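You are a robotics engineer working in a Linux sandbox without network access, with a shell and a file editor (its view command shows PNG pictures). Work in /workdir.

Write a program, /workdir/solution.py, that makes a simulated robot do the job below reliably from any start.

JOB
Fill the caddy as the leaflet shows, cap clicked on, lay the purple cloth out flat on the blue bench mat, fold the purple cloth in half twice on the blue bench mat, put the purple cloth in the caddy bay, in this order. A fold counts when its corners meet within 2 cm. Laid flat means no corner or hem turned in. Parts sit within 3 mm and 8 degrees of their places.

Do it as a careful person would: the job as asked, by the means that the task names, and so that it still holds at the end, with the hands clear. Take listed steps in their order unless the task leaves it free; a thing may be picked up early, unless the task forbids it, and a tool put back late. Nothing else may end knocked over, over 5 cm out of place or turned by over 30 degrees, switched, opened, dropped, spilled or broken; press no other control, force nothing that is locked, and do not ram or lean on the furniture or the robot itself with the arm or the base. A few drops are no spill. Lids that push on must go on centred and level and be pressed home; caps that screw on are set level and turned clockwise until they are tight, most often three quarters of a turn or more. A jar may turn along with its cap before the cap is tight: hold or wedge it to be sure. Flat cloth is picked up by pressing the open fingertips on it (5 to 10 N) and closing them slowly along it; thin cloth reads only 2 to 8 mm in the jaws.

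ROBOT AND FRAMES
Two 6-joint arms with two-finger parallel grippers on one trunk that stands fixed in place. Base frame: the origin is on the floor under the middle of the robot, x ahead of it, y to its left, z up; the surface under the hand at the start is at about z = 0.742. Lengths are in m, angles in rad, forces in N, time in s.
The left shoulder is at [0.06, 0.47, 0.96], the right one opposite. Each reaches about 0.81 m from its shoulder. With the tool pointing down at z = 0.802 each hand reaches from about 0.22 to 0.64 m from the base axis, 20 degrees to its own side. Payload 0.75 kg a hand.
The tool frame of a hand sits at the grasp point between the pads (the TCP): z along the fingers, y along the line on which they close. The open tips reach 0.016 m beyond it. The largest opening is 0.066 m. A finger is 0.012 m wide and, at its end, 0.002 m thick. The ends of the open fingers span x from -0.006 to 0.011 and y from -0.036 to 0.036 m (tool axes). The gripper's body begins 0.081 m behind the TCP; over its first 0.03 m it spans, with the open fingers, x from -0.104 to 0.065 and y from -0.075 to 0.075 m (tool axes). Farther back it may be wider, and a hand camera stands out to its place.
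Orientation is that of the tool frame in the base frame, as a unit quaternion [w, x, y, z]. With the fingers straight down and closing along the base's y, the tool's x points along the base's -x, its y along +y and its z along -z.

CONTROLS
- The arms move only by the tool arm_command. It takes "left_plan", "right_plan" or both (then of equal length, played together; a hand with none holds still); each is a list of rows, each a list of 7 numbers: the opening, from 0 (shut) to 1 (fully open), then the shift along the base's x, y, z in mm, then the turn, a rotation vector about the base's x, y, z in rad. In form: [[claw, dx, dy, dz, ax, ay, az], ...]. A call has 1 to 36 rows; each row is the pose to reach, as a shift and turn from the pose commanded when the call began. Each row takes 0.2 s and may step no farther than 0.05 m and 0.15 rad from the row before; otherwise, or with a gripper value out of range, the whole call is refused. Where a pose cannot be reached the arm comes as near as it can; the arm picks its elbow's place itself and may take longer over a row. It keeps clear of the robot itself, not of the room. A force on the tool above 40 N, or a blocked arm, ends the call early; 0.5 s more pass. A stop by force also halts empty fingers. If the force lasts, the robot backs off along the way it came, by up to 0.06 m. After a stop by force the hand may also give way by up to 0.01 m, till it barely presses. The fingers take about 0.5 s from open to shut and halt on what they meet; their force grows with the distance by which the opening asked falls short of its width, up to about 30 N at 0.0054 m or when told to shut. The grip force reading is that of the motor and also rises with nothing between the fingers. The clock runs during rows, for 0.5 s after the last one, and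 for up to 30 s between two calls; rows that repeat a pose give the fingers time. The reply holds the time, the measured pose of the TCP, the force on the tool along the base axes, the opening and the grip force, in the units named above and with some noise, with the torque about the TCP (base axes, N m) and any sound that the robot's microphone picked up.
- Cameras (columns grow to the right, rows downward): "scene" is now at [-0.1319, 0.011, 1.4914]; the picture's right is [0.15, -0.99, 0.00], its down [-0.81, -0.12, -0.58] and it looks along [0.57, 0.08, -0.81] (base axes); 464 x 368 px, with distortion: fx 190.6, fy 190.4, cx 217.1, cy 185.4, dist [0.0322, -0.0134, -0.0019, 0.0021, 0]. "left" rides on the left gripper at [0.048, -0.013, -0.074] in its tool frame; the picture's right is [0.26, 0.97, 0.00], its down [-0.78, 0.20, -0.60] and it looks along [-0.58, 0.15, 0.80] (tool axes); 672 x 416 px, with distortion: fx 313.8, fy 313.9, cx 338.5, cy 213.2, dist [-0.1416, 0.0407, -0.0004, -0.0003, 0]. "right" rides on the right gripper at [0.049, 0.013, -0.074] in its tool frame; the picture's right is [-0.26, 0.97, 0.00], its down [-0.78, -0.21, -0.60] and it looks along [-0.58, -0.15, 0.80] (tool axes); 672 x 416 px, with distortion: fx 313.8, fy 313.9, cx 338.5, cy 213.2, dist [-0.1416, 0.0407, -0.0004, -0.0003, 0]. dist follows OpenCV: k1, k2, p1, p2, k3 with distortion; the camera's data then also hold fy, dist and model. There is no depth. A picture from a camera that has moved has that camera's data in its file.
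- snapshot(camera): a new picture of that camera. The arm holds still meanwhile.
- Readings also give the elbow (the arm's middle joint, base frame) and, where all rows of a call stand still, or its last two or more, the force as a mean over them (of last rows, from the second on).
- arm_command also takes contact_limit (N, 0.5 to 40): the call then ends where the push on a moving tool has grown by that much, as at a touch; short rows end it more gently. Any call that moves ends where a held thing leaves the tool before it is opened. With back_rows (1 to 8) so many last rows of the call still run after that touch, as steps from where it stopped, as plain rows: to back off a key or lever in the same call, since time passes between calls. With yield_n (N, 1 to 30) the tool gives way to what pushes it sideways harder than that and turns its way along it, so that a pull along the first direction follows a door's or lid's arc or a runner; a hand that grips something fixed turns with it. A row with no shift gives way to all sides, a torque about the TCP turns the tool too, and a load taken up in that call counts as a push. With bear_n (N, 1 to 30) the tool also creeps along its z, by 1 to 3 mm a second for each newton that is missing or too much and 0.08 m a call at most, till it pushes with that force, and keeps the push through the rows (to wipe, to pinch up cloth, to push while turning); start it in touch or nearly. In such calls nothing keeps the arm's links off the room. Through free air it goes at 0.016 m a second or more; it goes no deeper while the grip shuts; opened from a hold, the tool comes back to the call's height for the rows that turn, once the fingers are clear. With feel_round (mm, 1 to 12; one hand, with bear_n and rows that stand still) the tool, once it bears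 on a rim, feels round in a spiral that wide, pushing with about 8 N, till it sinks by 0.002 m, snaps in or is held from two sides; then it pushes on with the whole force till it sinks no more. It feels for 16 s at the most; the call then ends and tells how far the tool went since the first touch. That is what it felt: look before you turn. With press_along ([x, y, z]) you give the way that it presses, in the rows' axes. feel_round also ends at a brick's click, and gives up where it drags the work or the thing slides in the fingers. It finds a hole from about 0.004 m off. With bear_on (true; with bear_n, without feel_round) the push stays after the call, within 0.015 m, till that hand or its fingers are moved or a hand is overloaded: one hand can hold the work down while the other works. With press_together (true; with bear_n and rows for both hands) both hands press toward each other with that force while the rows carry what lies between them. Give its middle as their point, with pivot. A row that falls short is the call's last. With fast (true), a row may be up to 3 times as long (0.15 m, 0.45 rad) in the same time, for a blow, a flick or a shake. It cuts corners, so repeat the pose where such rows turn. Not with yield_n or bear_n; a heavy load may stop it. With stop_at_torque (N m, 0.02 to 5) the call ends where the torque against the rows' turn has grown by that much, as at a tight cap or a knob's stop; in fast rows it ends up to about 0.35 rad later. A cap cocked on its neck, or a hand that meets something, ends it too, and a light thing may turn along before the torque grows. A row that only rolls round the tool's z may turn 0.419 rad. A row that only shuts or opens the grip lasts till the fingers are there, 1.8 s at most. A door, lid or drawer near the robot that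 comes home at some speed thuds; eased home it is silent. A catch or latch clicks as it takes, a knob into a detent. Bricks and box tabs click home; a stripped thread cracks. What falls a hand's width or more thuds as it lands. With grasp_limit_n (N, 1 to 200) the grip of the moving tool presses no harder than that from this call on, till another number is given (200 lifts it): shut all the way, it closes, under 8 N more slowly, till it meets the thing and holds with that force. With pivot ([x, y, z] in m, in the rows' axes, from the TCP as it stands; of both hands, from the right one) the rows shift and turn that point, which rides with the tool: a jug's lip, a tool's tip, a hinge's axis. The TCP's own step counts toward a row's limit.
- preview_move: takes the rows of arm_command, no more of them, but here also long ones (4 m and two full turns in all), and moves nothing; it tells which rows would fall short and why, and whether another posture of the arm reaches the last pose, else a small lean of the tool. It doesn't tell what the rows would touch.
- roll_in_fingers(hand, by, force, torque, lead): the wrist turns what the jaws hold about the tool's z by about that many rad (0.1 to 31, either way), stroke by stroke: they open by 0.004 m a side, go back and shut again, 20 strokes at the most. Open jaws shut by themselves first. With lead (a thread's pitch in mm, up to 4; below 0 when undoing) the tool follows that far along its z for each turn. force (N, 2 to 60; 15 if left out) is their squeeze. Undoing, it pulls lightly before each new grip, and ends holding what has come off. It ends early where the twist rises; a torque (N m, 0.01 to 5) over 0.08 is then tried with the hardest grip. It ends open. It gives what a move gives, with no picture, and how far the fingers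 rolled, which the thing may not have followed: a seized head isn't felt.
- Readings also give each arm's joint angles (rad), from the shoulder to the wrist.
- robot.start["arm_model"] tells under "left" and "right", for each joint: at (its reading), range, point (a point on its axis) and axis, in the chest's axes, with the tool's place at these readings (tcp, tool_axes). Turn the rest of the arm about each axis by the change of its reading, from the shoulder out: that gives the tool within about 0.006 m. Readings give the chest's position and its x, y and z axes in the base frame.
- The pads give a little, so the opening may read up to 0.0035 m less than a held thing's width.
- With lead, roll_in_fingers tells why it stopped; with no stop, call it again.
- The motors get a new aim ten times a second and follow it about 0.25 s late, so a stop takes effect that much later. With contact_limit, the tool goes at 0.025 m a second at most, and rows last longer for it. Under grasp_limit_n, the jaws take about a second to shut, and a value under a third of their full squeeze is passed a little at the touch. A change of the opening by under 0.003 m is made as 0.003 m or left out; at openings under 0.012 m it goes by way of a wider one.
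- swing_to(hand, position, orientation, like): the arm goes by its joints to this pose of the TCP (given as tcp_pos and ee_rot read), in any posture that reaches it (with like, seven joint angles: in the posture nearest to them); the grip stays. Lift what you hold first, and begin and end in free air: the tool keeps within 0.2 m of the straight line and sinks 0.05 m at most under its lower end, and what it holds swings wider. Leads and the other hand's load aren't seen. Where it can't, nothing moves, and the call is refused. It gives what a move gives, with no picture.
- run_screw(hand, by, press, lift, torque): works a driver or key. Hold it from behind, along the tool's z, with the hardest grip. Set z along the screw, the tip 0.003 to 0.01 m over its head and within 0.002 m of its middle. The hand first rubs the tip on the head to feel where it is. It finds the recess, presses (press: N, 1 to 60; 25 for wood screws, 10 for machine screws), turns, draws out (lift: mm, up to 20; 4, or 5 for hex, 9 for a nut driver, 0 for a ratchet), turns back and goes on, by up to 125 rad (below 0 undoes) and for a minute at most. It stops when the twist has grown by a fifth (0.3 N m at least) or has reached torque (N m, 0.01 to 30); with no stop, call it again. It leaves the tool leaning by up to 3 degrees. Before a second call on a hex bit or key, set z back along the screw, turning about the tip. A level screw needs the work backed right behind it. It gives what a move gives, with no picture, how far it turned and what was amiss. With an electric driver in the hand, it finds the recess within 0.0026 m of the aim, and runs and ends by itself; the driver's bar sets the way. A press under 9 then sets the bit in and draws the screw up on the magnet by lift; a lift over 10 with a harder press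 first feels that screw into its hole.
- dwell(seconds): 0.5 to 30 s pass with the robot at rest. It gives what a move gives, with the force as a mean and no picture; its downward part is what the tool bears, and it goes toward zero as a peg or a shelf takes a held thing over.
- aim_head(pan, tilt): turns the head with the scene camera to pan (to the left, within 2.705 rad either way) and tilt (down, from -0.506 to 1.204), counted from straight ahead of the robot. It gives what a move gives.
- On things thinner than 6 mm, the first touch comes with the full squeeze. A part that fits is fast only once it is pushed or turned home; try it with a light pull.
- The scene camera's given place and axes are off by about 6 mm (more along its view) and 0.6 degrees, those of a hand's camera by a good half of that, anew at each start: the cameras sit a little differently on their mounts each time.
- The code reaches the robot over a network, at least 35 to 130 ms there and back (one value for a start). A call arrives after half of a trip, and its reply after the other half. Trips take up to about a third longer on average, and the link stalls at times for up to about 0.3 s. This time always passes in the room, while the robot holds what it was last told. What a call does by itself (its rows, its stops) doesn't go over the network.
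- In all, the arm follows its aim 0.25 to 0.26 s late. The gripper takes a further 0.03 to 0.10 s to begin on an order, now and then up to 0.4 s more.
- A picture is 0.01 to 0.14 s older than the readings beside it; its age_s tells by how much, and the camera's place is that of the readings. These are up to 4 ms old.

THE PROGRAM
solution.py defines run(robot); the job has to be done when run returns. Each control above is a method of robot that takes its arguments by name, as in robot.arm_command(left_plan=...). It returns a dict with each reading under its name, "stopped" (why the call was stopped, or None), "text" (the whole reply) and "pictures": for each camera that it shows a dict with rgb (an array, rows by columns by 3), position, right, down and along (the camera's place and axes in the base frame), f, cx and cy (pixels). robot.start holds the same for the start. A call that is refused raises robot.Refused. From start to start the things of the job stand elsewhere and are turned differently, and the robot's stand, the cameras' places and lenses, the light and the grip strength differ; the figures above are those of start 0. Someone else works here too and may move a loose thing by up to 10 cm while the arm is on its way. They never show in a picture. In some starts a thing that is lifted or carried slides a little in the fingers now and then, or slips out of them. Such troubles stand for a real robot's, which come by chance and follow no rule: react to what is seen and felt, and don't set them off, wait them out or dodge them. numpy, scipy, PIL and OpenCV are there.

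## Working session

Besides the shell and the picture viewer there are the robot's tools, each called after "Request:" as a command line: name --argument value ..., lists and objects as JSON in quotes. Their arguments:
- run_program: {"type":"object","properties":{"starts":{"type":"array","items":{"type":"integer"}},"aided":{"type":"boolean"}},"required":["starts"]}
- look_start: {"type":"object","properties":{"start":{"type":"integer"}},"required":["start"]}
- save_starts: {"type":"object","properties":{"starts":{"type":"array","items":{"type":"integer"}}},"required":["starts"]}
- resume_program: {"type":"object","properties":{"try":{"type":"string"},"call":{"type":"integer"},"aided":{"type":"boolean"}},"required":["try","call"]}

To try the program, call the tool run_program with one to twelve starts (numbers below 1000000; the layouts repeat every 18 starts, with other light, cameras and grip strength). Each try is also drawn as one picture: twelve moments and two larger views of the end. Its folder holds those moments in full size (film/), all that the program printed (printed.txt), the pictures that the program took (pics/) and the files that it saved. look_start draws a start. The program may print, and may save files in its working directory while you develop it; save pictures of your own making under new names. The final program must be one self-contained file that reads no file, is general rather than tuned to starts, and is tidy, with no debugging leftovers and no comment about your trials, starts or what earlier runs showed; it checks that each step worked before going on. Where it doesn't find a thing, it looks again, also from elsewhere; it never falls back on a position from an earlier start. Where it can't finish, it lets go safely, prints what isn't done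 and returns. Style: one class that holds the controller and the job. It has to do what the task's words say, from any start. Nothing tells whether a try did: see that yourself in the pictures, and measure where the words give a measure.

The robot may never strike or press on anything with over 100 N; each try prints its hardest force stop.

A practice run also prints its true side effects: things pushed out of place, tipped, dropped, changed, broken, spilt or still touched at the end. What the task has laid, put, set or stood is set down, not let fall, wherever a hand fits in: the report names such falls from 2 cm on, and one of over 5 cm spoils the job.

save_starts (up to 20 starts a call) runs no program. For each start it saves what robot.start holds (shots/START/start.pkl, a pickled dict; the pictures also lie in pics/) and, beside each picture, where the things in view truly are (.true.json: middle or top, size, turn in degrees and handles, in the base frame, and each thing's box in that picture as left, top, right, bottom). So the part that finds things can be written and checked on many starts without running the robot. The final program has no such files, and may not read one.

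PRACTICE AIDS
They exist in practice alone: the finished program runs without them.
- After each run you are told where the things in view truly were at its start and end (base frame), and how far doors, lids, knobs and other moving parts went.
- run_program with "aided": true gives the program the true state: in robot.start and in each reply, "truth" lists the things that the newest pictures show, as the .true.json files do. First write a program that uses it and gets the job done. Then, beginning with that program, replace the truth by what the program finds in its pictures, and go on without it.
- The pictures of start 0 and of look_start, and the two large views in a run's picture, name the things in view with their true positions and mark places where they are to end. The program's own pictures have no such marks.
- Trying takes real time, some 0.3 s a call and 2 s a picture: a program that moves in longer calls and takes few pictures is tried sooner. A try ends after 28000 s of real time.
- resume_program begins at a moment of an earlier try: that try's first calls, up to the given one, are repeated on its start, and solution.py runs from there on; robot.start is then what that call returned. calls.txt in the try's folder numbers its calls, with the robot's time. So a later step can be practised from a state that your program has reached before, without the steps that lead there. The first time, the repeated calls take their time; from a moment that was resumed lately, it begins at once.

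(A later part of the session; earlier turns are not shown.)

```bash
cd /workdir; cat src/40_robot.py src/60_cloth.py
```

```text
class CaddyJob:
    """The controller of both arms, and the job."""

    # ------------------------------------------------------------ state and readings

    def __init__(self, robot):
        self.robot = robot
        self.reading = robot.start
        self.arms = {side: self.make_arm(side) for side in SIDES}
        self.slots = {"left": slice(0, 15), "right": slice(15, 30), "mat": slice(30, 33), "caddy": slice(33, 36)}
        self.belief = np.zeros(36)
        self.doubt = None
        self.leaflet = None
        self.parts, self.seated = {}, []
        self.held = None

    def make_arm(self, side):
        start = self.robot.start
        model, chest = start["arm_model"][side], np.array(start["chest position"])
        arm = SimpleNamespace(
            home=np.array(model["at"])[JOINTS], points=np.array(model["point"])[JOINTS] + chest,
            axes=unit(np.array(model["axis"])[JOINTS]), limits=np.array(model["range"])[JOINTS],
            home_pose=frame(model["tcp"] + chest, Rotation.from_matrix(np.transpose(model["tool_axes"])).as_matrix()),
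            grip=1.0, first_picture=start["pictures"][side])
        arm.angles, arm.command = arm.home.copy(), arm.home.copy()
        arm.given_mount = arm.mount = np.linalg.inv(arm.home_pose) @ self.camera_pose(start["pictures"][side])
        return arm

    @staticmethod
    def camera_pose(picture):
        axes = np.c_[picture["right"], picture["down"], picture["along"]]
        return frame(picture["position"], Rotation.from_matrix(axes).as_matrix())

    def take_reading(self, reply):
        self.reading = reply
        for side, arm in self.arms.items():
            angles = np.array(reply[side + "_joint angles"])[JOINTS]
            pose, jacobian = chain(arm, angles)
            arm.angles = angles + np.linalg.pinv(jacobian[:3]) @ (reply[side + "_tcp_pos"] - pose[:3, 3])

    def tool(self, side):
        """Where the tool truly is."""
        return bent_chain(self.arms[side], self.arms[side].angles, self.belief[self.slots[side]])[0]

    def gap(self, side):
        return self.reading[side + "_finger_gap"]

    def landmark(self, name):
        return flat_frame(self.belief[self.slots[name]])

    # ------------------------------------------------------------ motion

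    def angles_for(self, side, pose, guess=None):
        arm = self.arms[side]
        return joint_angles(arm, pose, arm.angles if guess is None else guess, self.belief[self.slots[side]])

    def send(self, commands, grips=None, **options):
        """Play joint commands as rows; False if the arm stopped or fell short."""
        rows = {side: np.array([self.arms[side].command, *path]) for side, path in commands.items()}
        strides = np.max([[np.linalg.norm(difference(*(chain(self.arms[side], end)[0] for end in ends)).reshape(2, 3),
                                          axis=1) / (0.046, 0.135) for ends in zip(path, path[1:])]
                          for side, path in rows.items()], (0, 2))
        times = np.concatenate([np.linspace(row, row + 1, int(stride) + 2)[1:] for row, stride in enumerate(strides)])
        for first in range(0, len(times), 36):
            plans = {}
            for side, path in rows.items():
                arm, plan = self.arms[side], plans.setdefault(side + "_plan", [])
                origin = chain(arm, arm.command)[0]
                openings = np.broadcast_to((grips or {}).get(side, arm.grip), len(strides))
                for time in times[first:first + 36]:
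                    arm.command = np.array([np.interp(time, range(len(path)), joint) for joint in path.T])
                    arm.grip = float(openings[int(np.ceil(time)) - 1])
                    change = difference(origin, chain(arm, arm.command)[0])
                    plan.append([arm.grip, *(change[:3] * 1000).tolist(), *change[3:].tolist()])
            self.take_reading(self.robot.arm_command(**plans, **options))
            if self.reading["stopped"] or "short" in self.reading["text"]:
                for side in commands:
                    self.arms[side].command = self.arms[side].angles.copy()
                return False
        return True

    def move(self, paths, step=0.04, grips=None, free=True, **options):
        """Take the tools through true poses, leading each joint by its friction's dead band."""
        paths = {side: [self.tool(side), *path] for side, path in paths.items()}
        changes = {side: np.array([difference(*ends) for ends in zip(path, path[1:])]) for side, path in paths.items()}
        lengths = np.max([np.linalg.norm(change.reshape(-1, 2, 3), axis=2) / (step, 0.12)
                          for change in changes.values()], (0, 2))
        times = np.concatenate([np.linspace(leg, leg + 1, int(length) + 2)[1:] for leg, length in enumerate(lengths)])
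        last = times[-1] - (times[-2] if len(times) > 1 else 0.0)
        times = np.r_[times[:-1], times[-1] - last * np.array([0.4, 0.12, 0.0])]
        commands, leads = {}, {}
        for side, path in paths.items():
            arm, commands[side] = self.arms[side], []
            angles = anchor = arm.angles
            lead = np.clip(arm.command - angles, -DEAD_BAND, DEAD_BAND)
            for time in times:
                leg = int(np.ceil(time)) - 1
                angles = self.angles_for(side, nudge(path[leg], changes[side][leg] * (time - leg)), angles)[0]
                moved = np.abs(angles - anchor) > 0.001
                lead, anchor = np.where(moved, np.sign(angles - anchor) * DEAD_BAND, lead), np.where(moved, angles, anchor)
                commands[side].append(angles + lead)
            leads[side] = lead
        done = self.send(commands, grips, **options)
        for side in paths if done and free else ():
            self.arms[side].command = self.arms[side].angles + leads[side]
        return done

    def go(self, side, *poses, grip=None, **options):
        return self.move({side: poses}, grips=None if grip is None else {side: grip}, **options)

    def set_grip(self, side, grip, **options):
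        return self.send({side: [self.arms[side].command]}, {side: grip}, **options)

    def trim(self, side, point, goal):
        """Bring a point that rides with the tool over a goal, by the waist and the wrist, whose friction is least."""
        arm, joints = self.arms[side], [0, 4]
        for _ in range(5):
            spot, rates = slopes(lambda angles: carry(bent_chain(arm, angles, self.belief[self.slots[side]])[0], point),
                                 arm.angles)
            if np.linalg.norm((goal - spot)[:2]) < 0.0004:
                break
            change = np.linalg.solve(rates[:2, joints], (goal - spot)[:2])
            command, before = arm.command.copy(), arm.angles
            slack = (command - before)[joints] * np.sign(change)
            command[joints] += change + np.sign(change) * np.maximum(0.6 * DEAD_BAND[joints] - slack, 0) * (np.abs(change) > 0.0007)
            self.send({side: [command]})
            moved = np.abs(arm.angles - before) > 0.0006
            arm.command = np.where(moved, arm.angles + np.sign(arm.angles - before) * DEAD_BAND, arm.command)
            print('      trim',((goal-spot)[:2]*1000).round(1),(change*1000).round(1),((arm.angles-before)*1000).round(1))

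    def obstacles(self, *skipped):
        """The things on the bench, as a tree of points."""
        points = [carry(self.leaflet, leaflet_points())]
        points += [] if "caddy" in skipped else [carry(self.landmark("caddy"), caddy_points())]
        points += [carry(pose, part_points(name)) for name, pose in self.parts.items() if name not in skipped]
        return cKDTree(np.vstack(points))

    @staticmethod
    def clearance(obstacles, points, poses, spacing=0.012):
        """How near points that ride with the tool come to the obstacles on the way through these poses."""
        way = [poses[0]]
        for start, end in zip(poses, poses[1:]):
            change = difference(start, end)
            count = int((np.linalg.norm(change[:3]) + 0.15 * np.linalg.norm(change[3:])) / spacing) + 1
            way += [nudge(start, change * (index + 1) / count) for index in range(count)]
        placed = np.vstack([carry(pose, points) for pose in way])
        from_trunk = np.maximum(placed[:, 0] - TRUNK_FRONT, placed[:, 2] - TRUNK_TOP).min()
        from_bench = placed[:, 2].min() - BENCH + 0.012
        return min(obstacles.query(placed, distance_upper_bound=0.03)[0].min(), from_trunk, from_bench, 0.03)

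    def reaches(self, side, *poses):
        """Whether the arm goes through these poses well within its joints' range."""
        angles = np.array([posture(self.arms[side], pose) for pose in poses])
        return bool(np.all((angles > EASY_RANGE[0]) & (angles < EASY_RANGE[1])) and np.all(np.abs(np.diff(angles[:, 5])) < 3))

    def heading(self, side, point):
        """The direction in which an arm points when it reaches for a point."""
        return heading_of(np.asarray(point)[:2] - self.arms[side].points[0][:2])

    def travel(self, side, goal, grip=None):
        """Go to a pose by the shortest of several ways that keeps the hand and its load clear of the things."""
        start, obstacles = self.tool(side), self.obstacles(*self.held[:1] if self.held else ())
        points = hand_points(max(self.gap(side), (grip or 0) * OPENING))
        if self.held:
            points = np.vstack([points, carry(self.held[1], part_points(self.held[0]))])
        wanted = min(0.025, *(self.clearance(obstacles, points, [end]) - 0.002 for end in (start, goal)))
        best = (-np.inf, None)
        for height, retreat in ((0, 0), (0.88, 0), (0.94, 0), (0.94, 0.06), (1.0, 0.06), (1.0, 0.14), (1.1, 0.14)):
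            way = [shifted(end, UP * max(height - end[2, 3], 0) - retreat * bearing(self.heading(side, end[:3, 3])))
                   for end in (start, goal) if height] + [goal]
            room = self.clearance(obstacles, points, [start, *way], 0.02)
            if room > best[0] and all(self.reaches(side, pose) for pose in way[:-1]):
                best = room, way
            if best[0] >= wanted:
                break
        print('    travel',len(best[1]),round(best[0],3),round(wanted,3))
        self.go(side, *self.untwisted(side, best[1]), grip=grip)

    def untwisted(self, side, way):
        """A way with a pose added wherever the shorter turn would take the wrist past its stop."""
        arm, poses = self.arms[side], [self.tool(side)]
        for pose in way:
            ends = posture(arm, poses[-1]), posture(arm, pose)
            if abs(ends[1][5] - ends[0][5]) > 2:
                poses.append(frame((poses[-1] + pose)[:3, 3] / 2, chain(arm, np.mean(ends, 0))[0][:3, :3]))
            poses.append(pose)
        return poses[1:]

    def park(self, *sides):
        self.move({side: [tool_pose((0.3, 0.5 if side == "left" else -0.55, 1.05))] for side in sides})

    # ------------------------------------------------------------ looking

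    def snapshot(self, camera):
        picture = self.robot.snapshot(camera=camera)["pictures"][camera]
        return self.make_view(camera, picture)

    def make_view(self, camera, picture):
        rgb = cv2.GaussianBlur(picture["rgb"].astype(np.float32), (0, 0), 0.7)
        view = SimpleNamespace(camera=camera, rgb=rgb, maps=colour_maps(rgb), pose=self.camera_pose(picture),
                               focal=np.array([picture["f"], picture.get("fy", picture["f"])]),
                               centre=np.array([picture["cx"], picture["cy"]]),
                               distortion=picture.get("dist", np.zeros(5)), clear=np.ones(rgb.shape[:2], np.float32))
        if camera in SIDES:
            view.angles, view.gap = self.arms[camera].angles, self.gap(camera)
        return view

    def fit_mount(self, side, views):
        """Find how the camera sits on its hand from the outline of the open fingers."""
        arm, edges = self.arms[side], finger_edges(views[0].gap)
        brightest = SimpleNamespace(**vars(views[0]))
        brightest.rgb = np.max([view.rgb for view in views], 0)
        brightest.maps = colour_maps(brightest.rgb)

        def mount(change):
            return arm.given_mount @ nudge(np.eye(4), change)
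        fit = fit_edges(brightest, lambda change: outline_pixels(brightest, edges, np.eye(4), mount(change)),
                        edges.colours, np.diag([0.003, 0.003, 0.007, 0.005, 0.005, 0.005]) ** 2, 0.5)
        arm.mount = mount(fit.found)
        return fit

    def register(self, view):
        """Correct a hand picture's pose, and the belief about arm, mat and caddy, by the edges it shows."""
        side, arm = view.camera, self.arms[view.camera]
        view.clear = view.past_fingers = finger_mask(view, arm.mount, view.gap, 4)
        view.pose = bent_chain(arm, view.angles, self.belief[self.slots[side]])[0] @ arm.mount
        if self.held:
            view.clear = hide(view, carry(self.tool(side) @ self.held[1], part_points(self.held[0])), 8).clear

        def tool_at(errors):
            return bent_chain(arm, view.angles, errors)[0]
        errors = self.belief[self.slots[side]]
        tool = tool_at(errors)
        link = np.zeros((12, 36))
        link[:6, self.slots[side]] = slopes(lambda values: difference(tool, tool_at(values)), errors)[1]
        link[6:, 30:] = np.eye(6)
        spread = link @ self.doubt @ link.T + np.diag(np.r_[POSE_NOISE, np.zeros(6)] ** 2)
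        mat = mat_edges()
        caddy = caddy_edges(carry(np.linalg.inv(self.landmark("caddy")) @ tool, arm.mount[:3, 3]))

        def place(change):
            camera, places = nudge(tool, change[:6]) @ arm.mount, self.belief[30:] + change[6:]
            return np.concatenate([outline_pixels(view, mat, flat_frame(places[:3]), camera),
                                   outline_pixels(view, caddy, flat_frame(places[3:]), camera)], 1)
        fit = fit_edges(view, place, np.r_[mat.colours, caddy.colours], spread)
        gain = self.doubt @ link.T @ np.linalg.inv(spread)
        self.belief = self.belief + gain @ fit.found
        self.doubt = self.doubt - gain @ (spread - fit.spread) @ gain.T
        view.tool = nudge(tool, fit.found[:6])
        view.pose, view.clear = view.tool @ arm.mount, view.past_fingers
        return fit

    def look(self, side):
        view = self.snapshot(side)
        fit = self.register(view)
        print('    look',(fit.found*1000).round(1),int(fit.heed.sum()),fit.in_view.sum())
        return view

    @staticmethod
    def find_landmark(view, name):
        """Where the mat, the caddy or the leaflet stands in the head's picture, and how well it fits there."""
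        if name == "mat":
            half, reach, height = MAT_HALF, 12, 0.0
            patches = [(-half, half, {"mat": 3, "light": -1})]
        elif name == "caddy":
            (x, y), reach, height = CADDY_HALF, 40, RIM_HEIGHT
            patches = [((-x, -y), (FOAM_NEAR, y), {"light": 1, "mat": -2}),
                       ((FOAM_NEAR, -y), (x, y), {"dark": 2, "light": -1, "mat": -2}),
                       ((-x - 0.02, -y - 0.02), (x + 0.02, y + 0.02), {"mat": 1})]
        else:
            y, reach, height = LEAFLET_HALF, 28, 0.0
            patches = [((0, -y), (0.1, y), {"light": 1, "mat": -3}), ((-0.04, -y), (0, y), {"mat": 2}),
                       ((0, -y - 0.04), (0.06, y + 0.04), {"mat": 1})]
        place = best_placement(view, patches, np.radians(np.arange(-reach, reach + 1, 4)), BENCH + height)
        eye = carry(np.linalg.inv(flat_frame(place)), view.pose[:3, 3])
        edges = {"mat": mat_edges(), "caddy": caddy_edges(eye), "leaflet": leaflet_edges()}[name]
        fit = fit_edges(view, lambda change: outline_pixels(view, edges, flat_frame(place + change)),
                        edges.colours, np.diag([0.012, 0.012, 0.03]) ** 2)
        return place + fit.found, fit.heed.mean()

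    def forget_errors(self):
        """Doubt the arms and the landmarks as much as before the first hand picture."""
        self.doubt = np.diag(np.r_[ARM_ERRORS, ARM_ERRORS, [0.004, 0.004, 0.015] * 2] ** 2)
        for axis in (30, 31):
            self.doubt[np.ix_([axis, axis + 3], [axis, axis + 3])] += 0.010 ** 2
        self.doubt[30, 30] += 0.008 ** 2

    def survey(self):
        """Find the bench's things and learn how the right arm truly stands."""
        self.park(*SIDES)
        scene = self.snapshot("scene")
        caddy, leaflet = self.find_landmark(scene, "caddy")[0], self.find_landmark(scene, "leaflet")[0]
        self.leaflet = flat_frame(leaflet)
        bare = hide(hide(scene, carry(self.leaflet, leaflet_points())), carry(flat_frame(caddy), caddy_points()))
        self.belief[30:] = np.r_[self.find_landmark(bare, "mat")[0], caddy]
        views = []
        for pose in self.lookouts():
            self.travel("right", pose)
            views.append(self.snapshot("right"))
        self.fit_mount("right", views)
        for _ in range(2):
            self.forget_errors()
            for view in views:
                self.register(view)
        self.leaflet = self.landmark("caddy") @ np.linalg.inv(flat_frame(caddy)) @ self.leaflet
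        self.find_parts(views, PROFILES)

    def lookouts(self):
        """Poses from which the right hand sees the caddy and the mat around it."""
        x, y = self.belief[33:35]
        return [tool_pose((x + ahead, y + aside, height), heading, lean) for ahead, aside, height, heading, lean in
                ((-0.02, -0.10, 1.0, 0.7, 0.05), (0.06, -0.07, 1.0, 0.0, 0.45), (0.0, 0.03, 0.96, -0.4, -0.1),
                 (0.03, 0.13, 1.0, 0.2, 0.4), (0.0, 0.18, 1.0, 0.6, 0.05))]

    # ------------------------------------------------------------ the cloth

    def survey_left(self):
        """Learn how the left arm truly stands."""
        x, y = self.belief[33:35]
        views = []
        for ahead, aside, height, heading, lean in ((0.0, 0.62, 1.0, -0.8, 0.1), (0.0, 0.5, 1.0, 0.1, -0.1),
                                                     (0.0, 0.3, 1.0, -1.2, 0.3), (-0.02, 0.26, 0.95, -0.7, 0.1)):
            self.travel("left", tool_pose((x + ahead, y + aside, height), heading, lean))
            views.append(self.snapshot("left"))
        self.fit_mount("left", views)
        for view in views[::-1]:
            fit = self.register(view)
            print('    left',(fit.found*1000).round(1),int(fit.heed.sum()),fit.in_view.sum())

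    def viewpoint(self, side, points, swings):
        """The pose from which the hand's camera sees most of these points on the bench, and steeply."""
        arm, points = self.arms[side], np.c_[points, np.full(len(points), BENCH)]
        lens = self.make_view(side, arm.first_picture)
        clear = cv2.erode(finger_mask(lens, arm.mount, OPENING, 4), np.ones((21, 21), np.uint8), borderValue=0)
        centre, options = (points.min(0) + points.max(0)) / 2, []
        for swing, lean, rise, height in product(swings, np.arange(-0.3, 0.6, 0.1), (0.1, 0.3), (0.27, 0.33, 0.39)):
            camera = tool_pose((0, 0, 0), self.heading(side, centre) + swing, lean) @ arm.mount
            ray = camera[:3, :3] @ (0, -rise, 1)
            camera = frame(centre + ray * height / ray[2], camera[:3, :3])
            past_trunk = points[:, 0] + (camera[0, 3] - points[:, 0]) * (TRUNK_TOP - BENCH) / height > TRUNK_FRONT + 0.015
            shown = sample(clear, project(lens, points, camera)) * past_trunk
            options.append((shown.mean() - 0.4 * np.linalg.norm(ray[:2] / ray[2]), camera @ np.linalg.inv(arm.mount)))
        obstacles = self.obstacles()
        for _, pose in sorted(options, key=lambda option: -option[0]):
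            if self.reaches(side, pose) and self.clearance(obstacles, hand_points(OPENING), [pose]) > 0.025:
                return pose
        raise Trouble("there is no way to look at the cloth")

    def view_cloth(self, side, centre):
        """Take pictures of the cloth from above until its whole outline is seen."""
        views, wanted = [], centre + 0.16 * bearing(np.arange(24) * np.pi / 12)[:, :2]
        for swings in ((-0.7, -0.4), (0.4, 0.7), *[np.arange(-1.2, 1.3, 0.4)] * 2):
            self.travel(side, self.viewpoint(side, wanted, swings), grip=1.0)
            views.append(self.look(side))
            outline = cloth_outline(views)
            if outline is None or (len(views) > 1 and outline.seen.mean() > 0.99):
                break
            unseen = outline.points[~outline.seen]
            wanted = np.vstack([outline.points[::8 if len(views) == 1 else 40], unseen, unseen + 0.03 * unit(unseen - outline.centre)])
        self.views = views
        return outline

    def touches(self, side, point, heading, height=BENCH + 0.002, stroke=(0, 0), gap=PINCH):
        """The ways to set the fingertips on a point, closing across a heading, and draw them along; the handiest first."""
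        obstacles, points, found = self.obstacles(), hand_points(gap), []
        for flip in (0, 1):
            for lean in np.arange(-0.6, 0.65, 0.1):
                touch = SimpleNamespace(flip=flip, lean=lean, point=np.r_[point[:2], height], heading=heading)
                touch.pose = touch_pose(touch)
                way = [shifted(touch.pose, lift) for lift in (UP * 0.07, UP * 0.004, (*stroke, 0.004), (*stroke, 0.07))]
                if self.reaches(side, *way):
                    room = self.clearance(obstacles, points, way, 0.035)
                    touch.cost = (abs(lean - 0.1 * (-1) ** flip) + 0.15 * abs(posture(self.arms[side], touch.pose)[5])
                                  + 2 * ramp(room, 0.011, 0.003))
                    found += [touch] * int(room > 0.003)
        return sorted(found, key=lambda touch: touch.cost)

    @staticmethod
    def pair_up(options):
        """The handiest touches of both hands that leave room between them."""
        points = hand_points(PINCH)
        for left, right in sorted(product(options["left"], options["right"]), key=lambda pair: pair[0].cost + pair[1].cost):
            if cKDTree(carry(left.pose, points)).query(carry(right.pose, points))[0].min() > 0.025:
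                return {"left": left, "right": right}
        return None

    def bear(self, changes, grips=None, force=6):
        """Keep the fingertips pressed down through rows of shifts and turns about them."""
        commands = {}
        for side, rows in changes.items():
            arm = self.arms[side]
            tips = chain(arm, arm.command)[0] @ frame(TIP)
            commands[side] = [joint_angles(arm, nudge(tips, row) @ frame(-TIP), arm.command)[0] for row in rows]
        return self.send(commands, grips, bear_n=force, press_along=[0, 0, -1])

    def press(self, poses, force=6, level=False):
        """Set the fingertips down and press them on the cloth, both alike if asked."""
        self.move({side: [shifted(pose, UP * 0.006)] for side, pose in poses.items()}, step=0.015)
        self.bear({side: np.zeros((6, 6)) for side in poses}, force=force)
        for _ in range(3 * level):
            axes = {side: self.tool(side)[:3, 1] for side in poses}
            turns = {side: np.cross(UP, axis) * (axis[2] + 0.004 * np.sign(axis[2]))
                     for side, axis in axes.items() if abs(axis[2]) > 0.007}
            if turns:
                self.bear({side: [np.r_[0, 0, 0, change]] * 3 for side, change in turns.items()}, force=force)
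        print('    pressed',[(difference(pose,self.tool(side))*1000).round(1) for side,pose in poses.items()])

    def lift(self, sides, height=0.06):
        self.move({side: [shifted(self.tool(side), UP * height)] for side in sides}, step=0.015)

    def close_up(self, side, corner):
        """A corner as the hand's camera shows it from close by, placed as the arm's readings see it."""
        view = self.look(side)
        view.pose = self.tool(side) @ self.arms[side].mount
        outline = cloth_outline([view], corner.point - 0.12, corner.point + 0.12, 0.001)
        near = [found for found in (cloth_corners(outline) if outline else [])
                if np.linalg.norm(found.point - corner.point) < 0.022 and found.inward @ corner.inward > 0.85]
        print('    close',[((found.point-corner.point)*1000).round(1) for found in near])
        return near[0] if near else corner

    def pinch(self, poses, force=6):
        """Press the open fingertips on the cloth and close them slowly along it."""
        self.press(poses, force, level=True)
        for _ in range(4):
            gaps = {side: self.gap(side) for side in poses}
            count = int(max(gaps.values()) / 0.0045) + 1
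            grips = {side: np.r_[np.linspace(gap / OPENING, 0, count + 1)[1:], 0] for side, gap in gaps.items()}
            if self.bear({side: np.zeros((count + 1, 6)) for side in poses}, grips, force):
                break
        print('    pinched',[((difference(pose,self.tool(side))*1000).round(1),self.gap(side)) for side,pose in poses.items()])
        self.lift(poses, 0.03)

    def spread(self, poses, shifts, width=PINCH, force=3):
        """Set pinched cloth down and open the fingers slowly along it, so that the ridge lies flat again."""
        self.press(poses, force, level=True)
        shares = np.linspace(0, 1, int(width / 0.0045) + 2)[1:]
        self.bear({side: np.outer(shares, np.r_[shifts[side], np.zeros(4)]) for side in poses},
                  dict.fromkeys(poses, shares * width / OPENING), force)
        self.lift(poses, 0.07)
```

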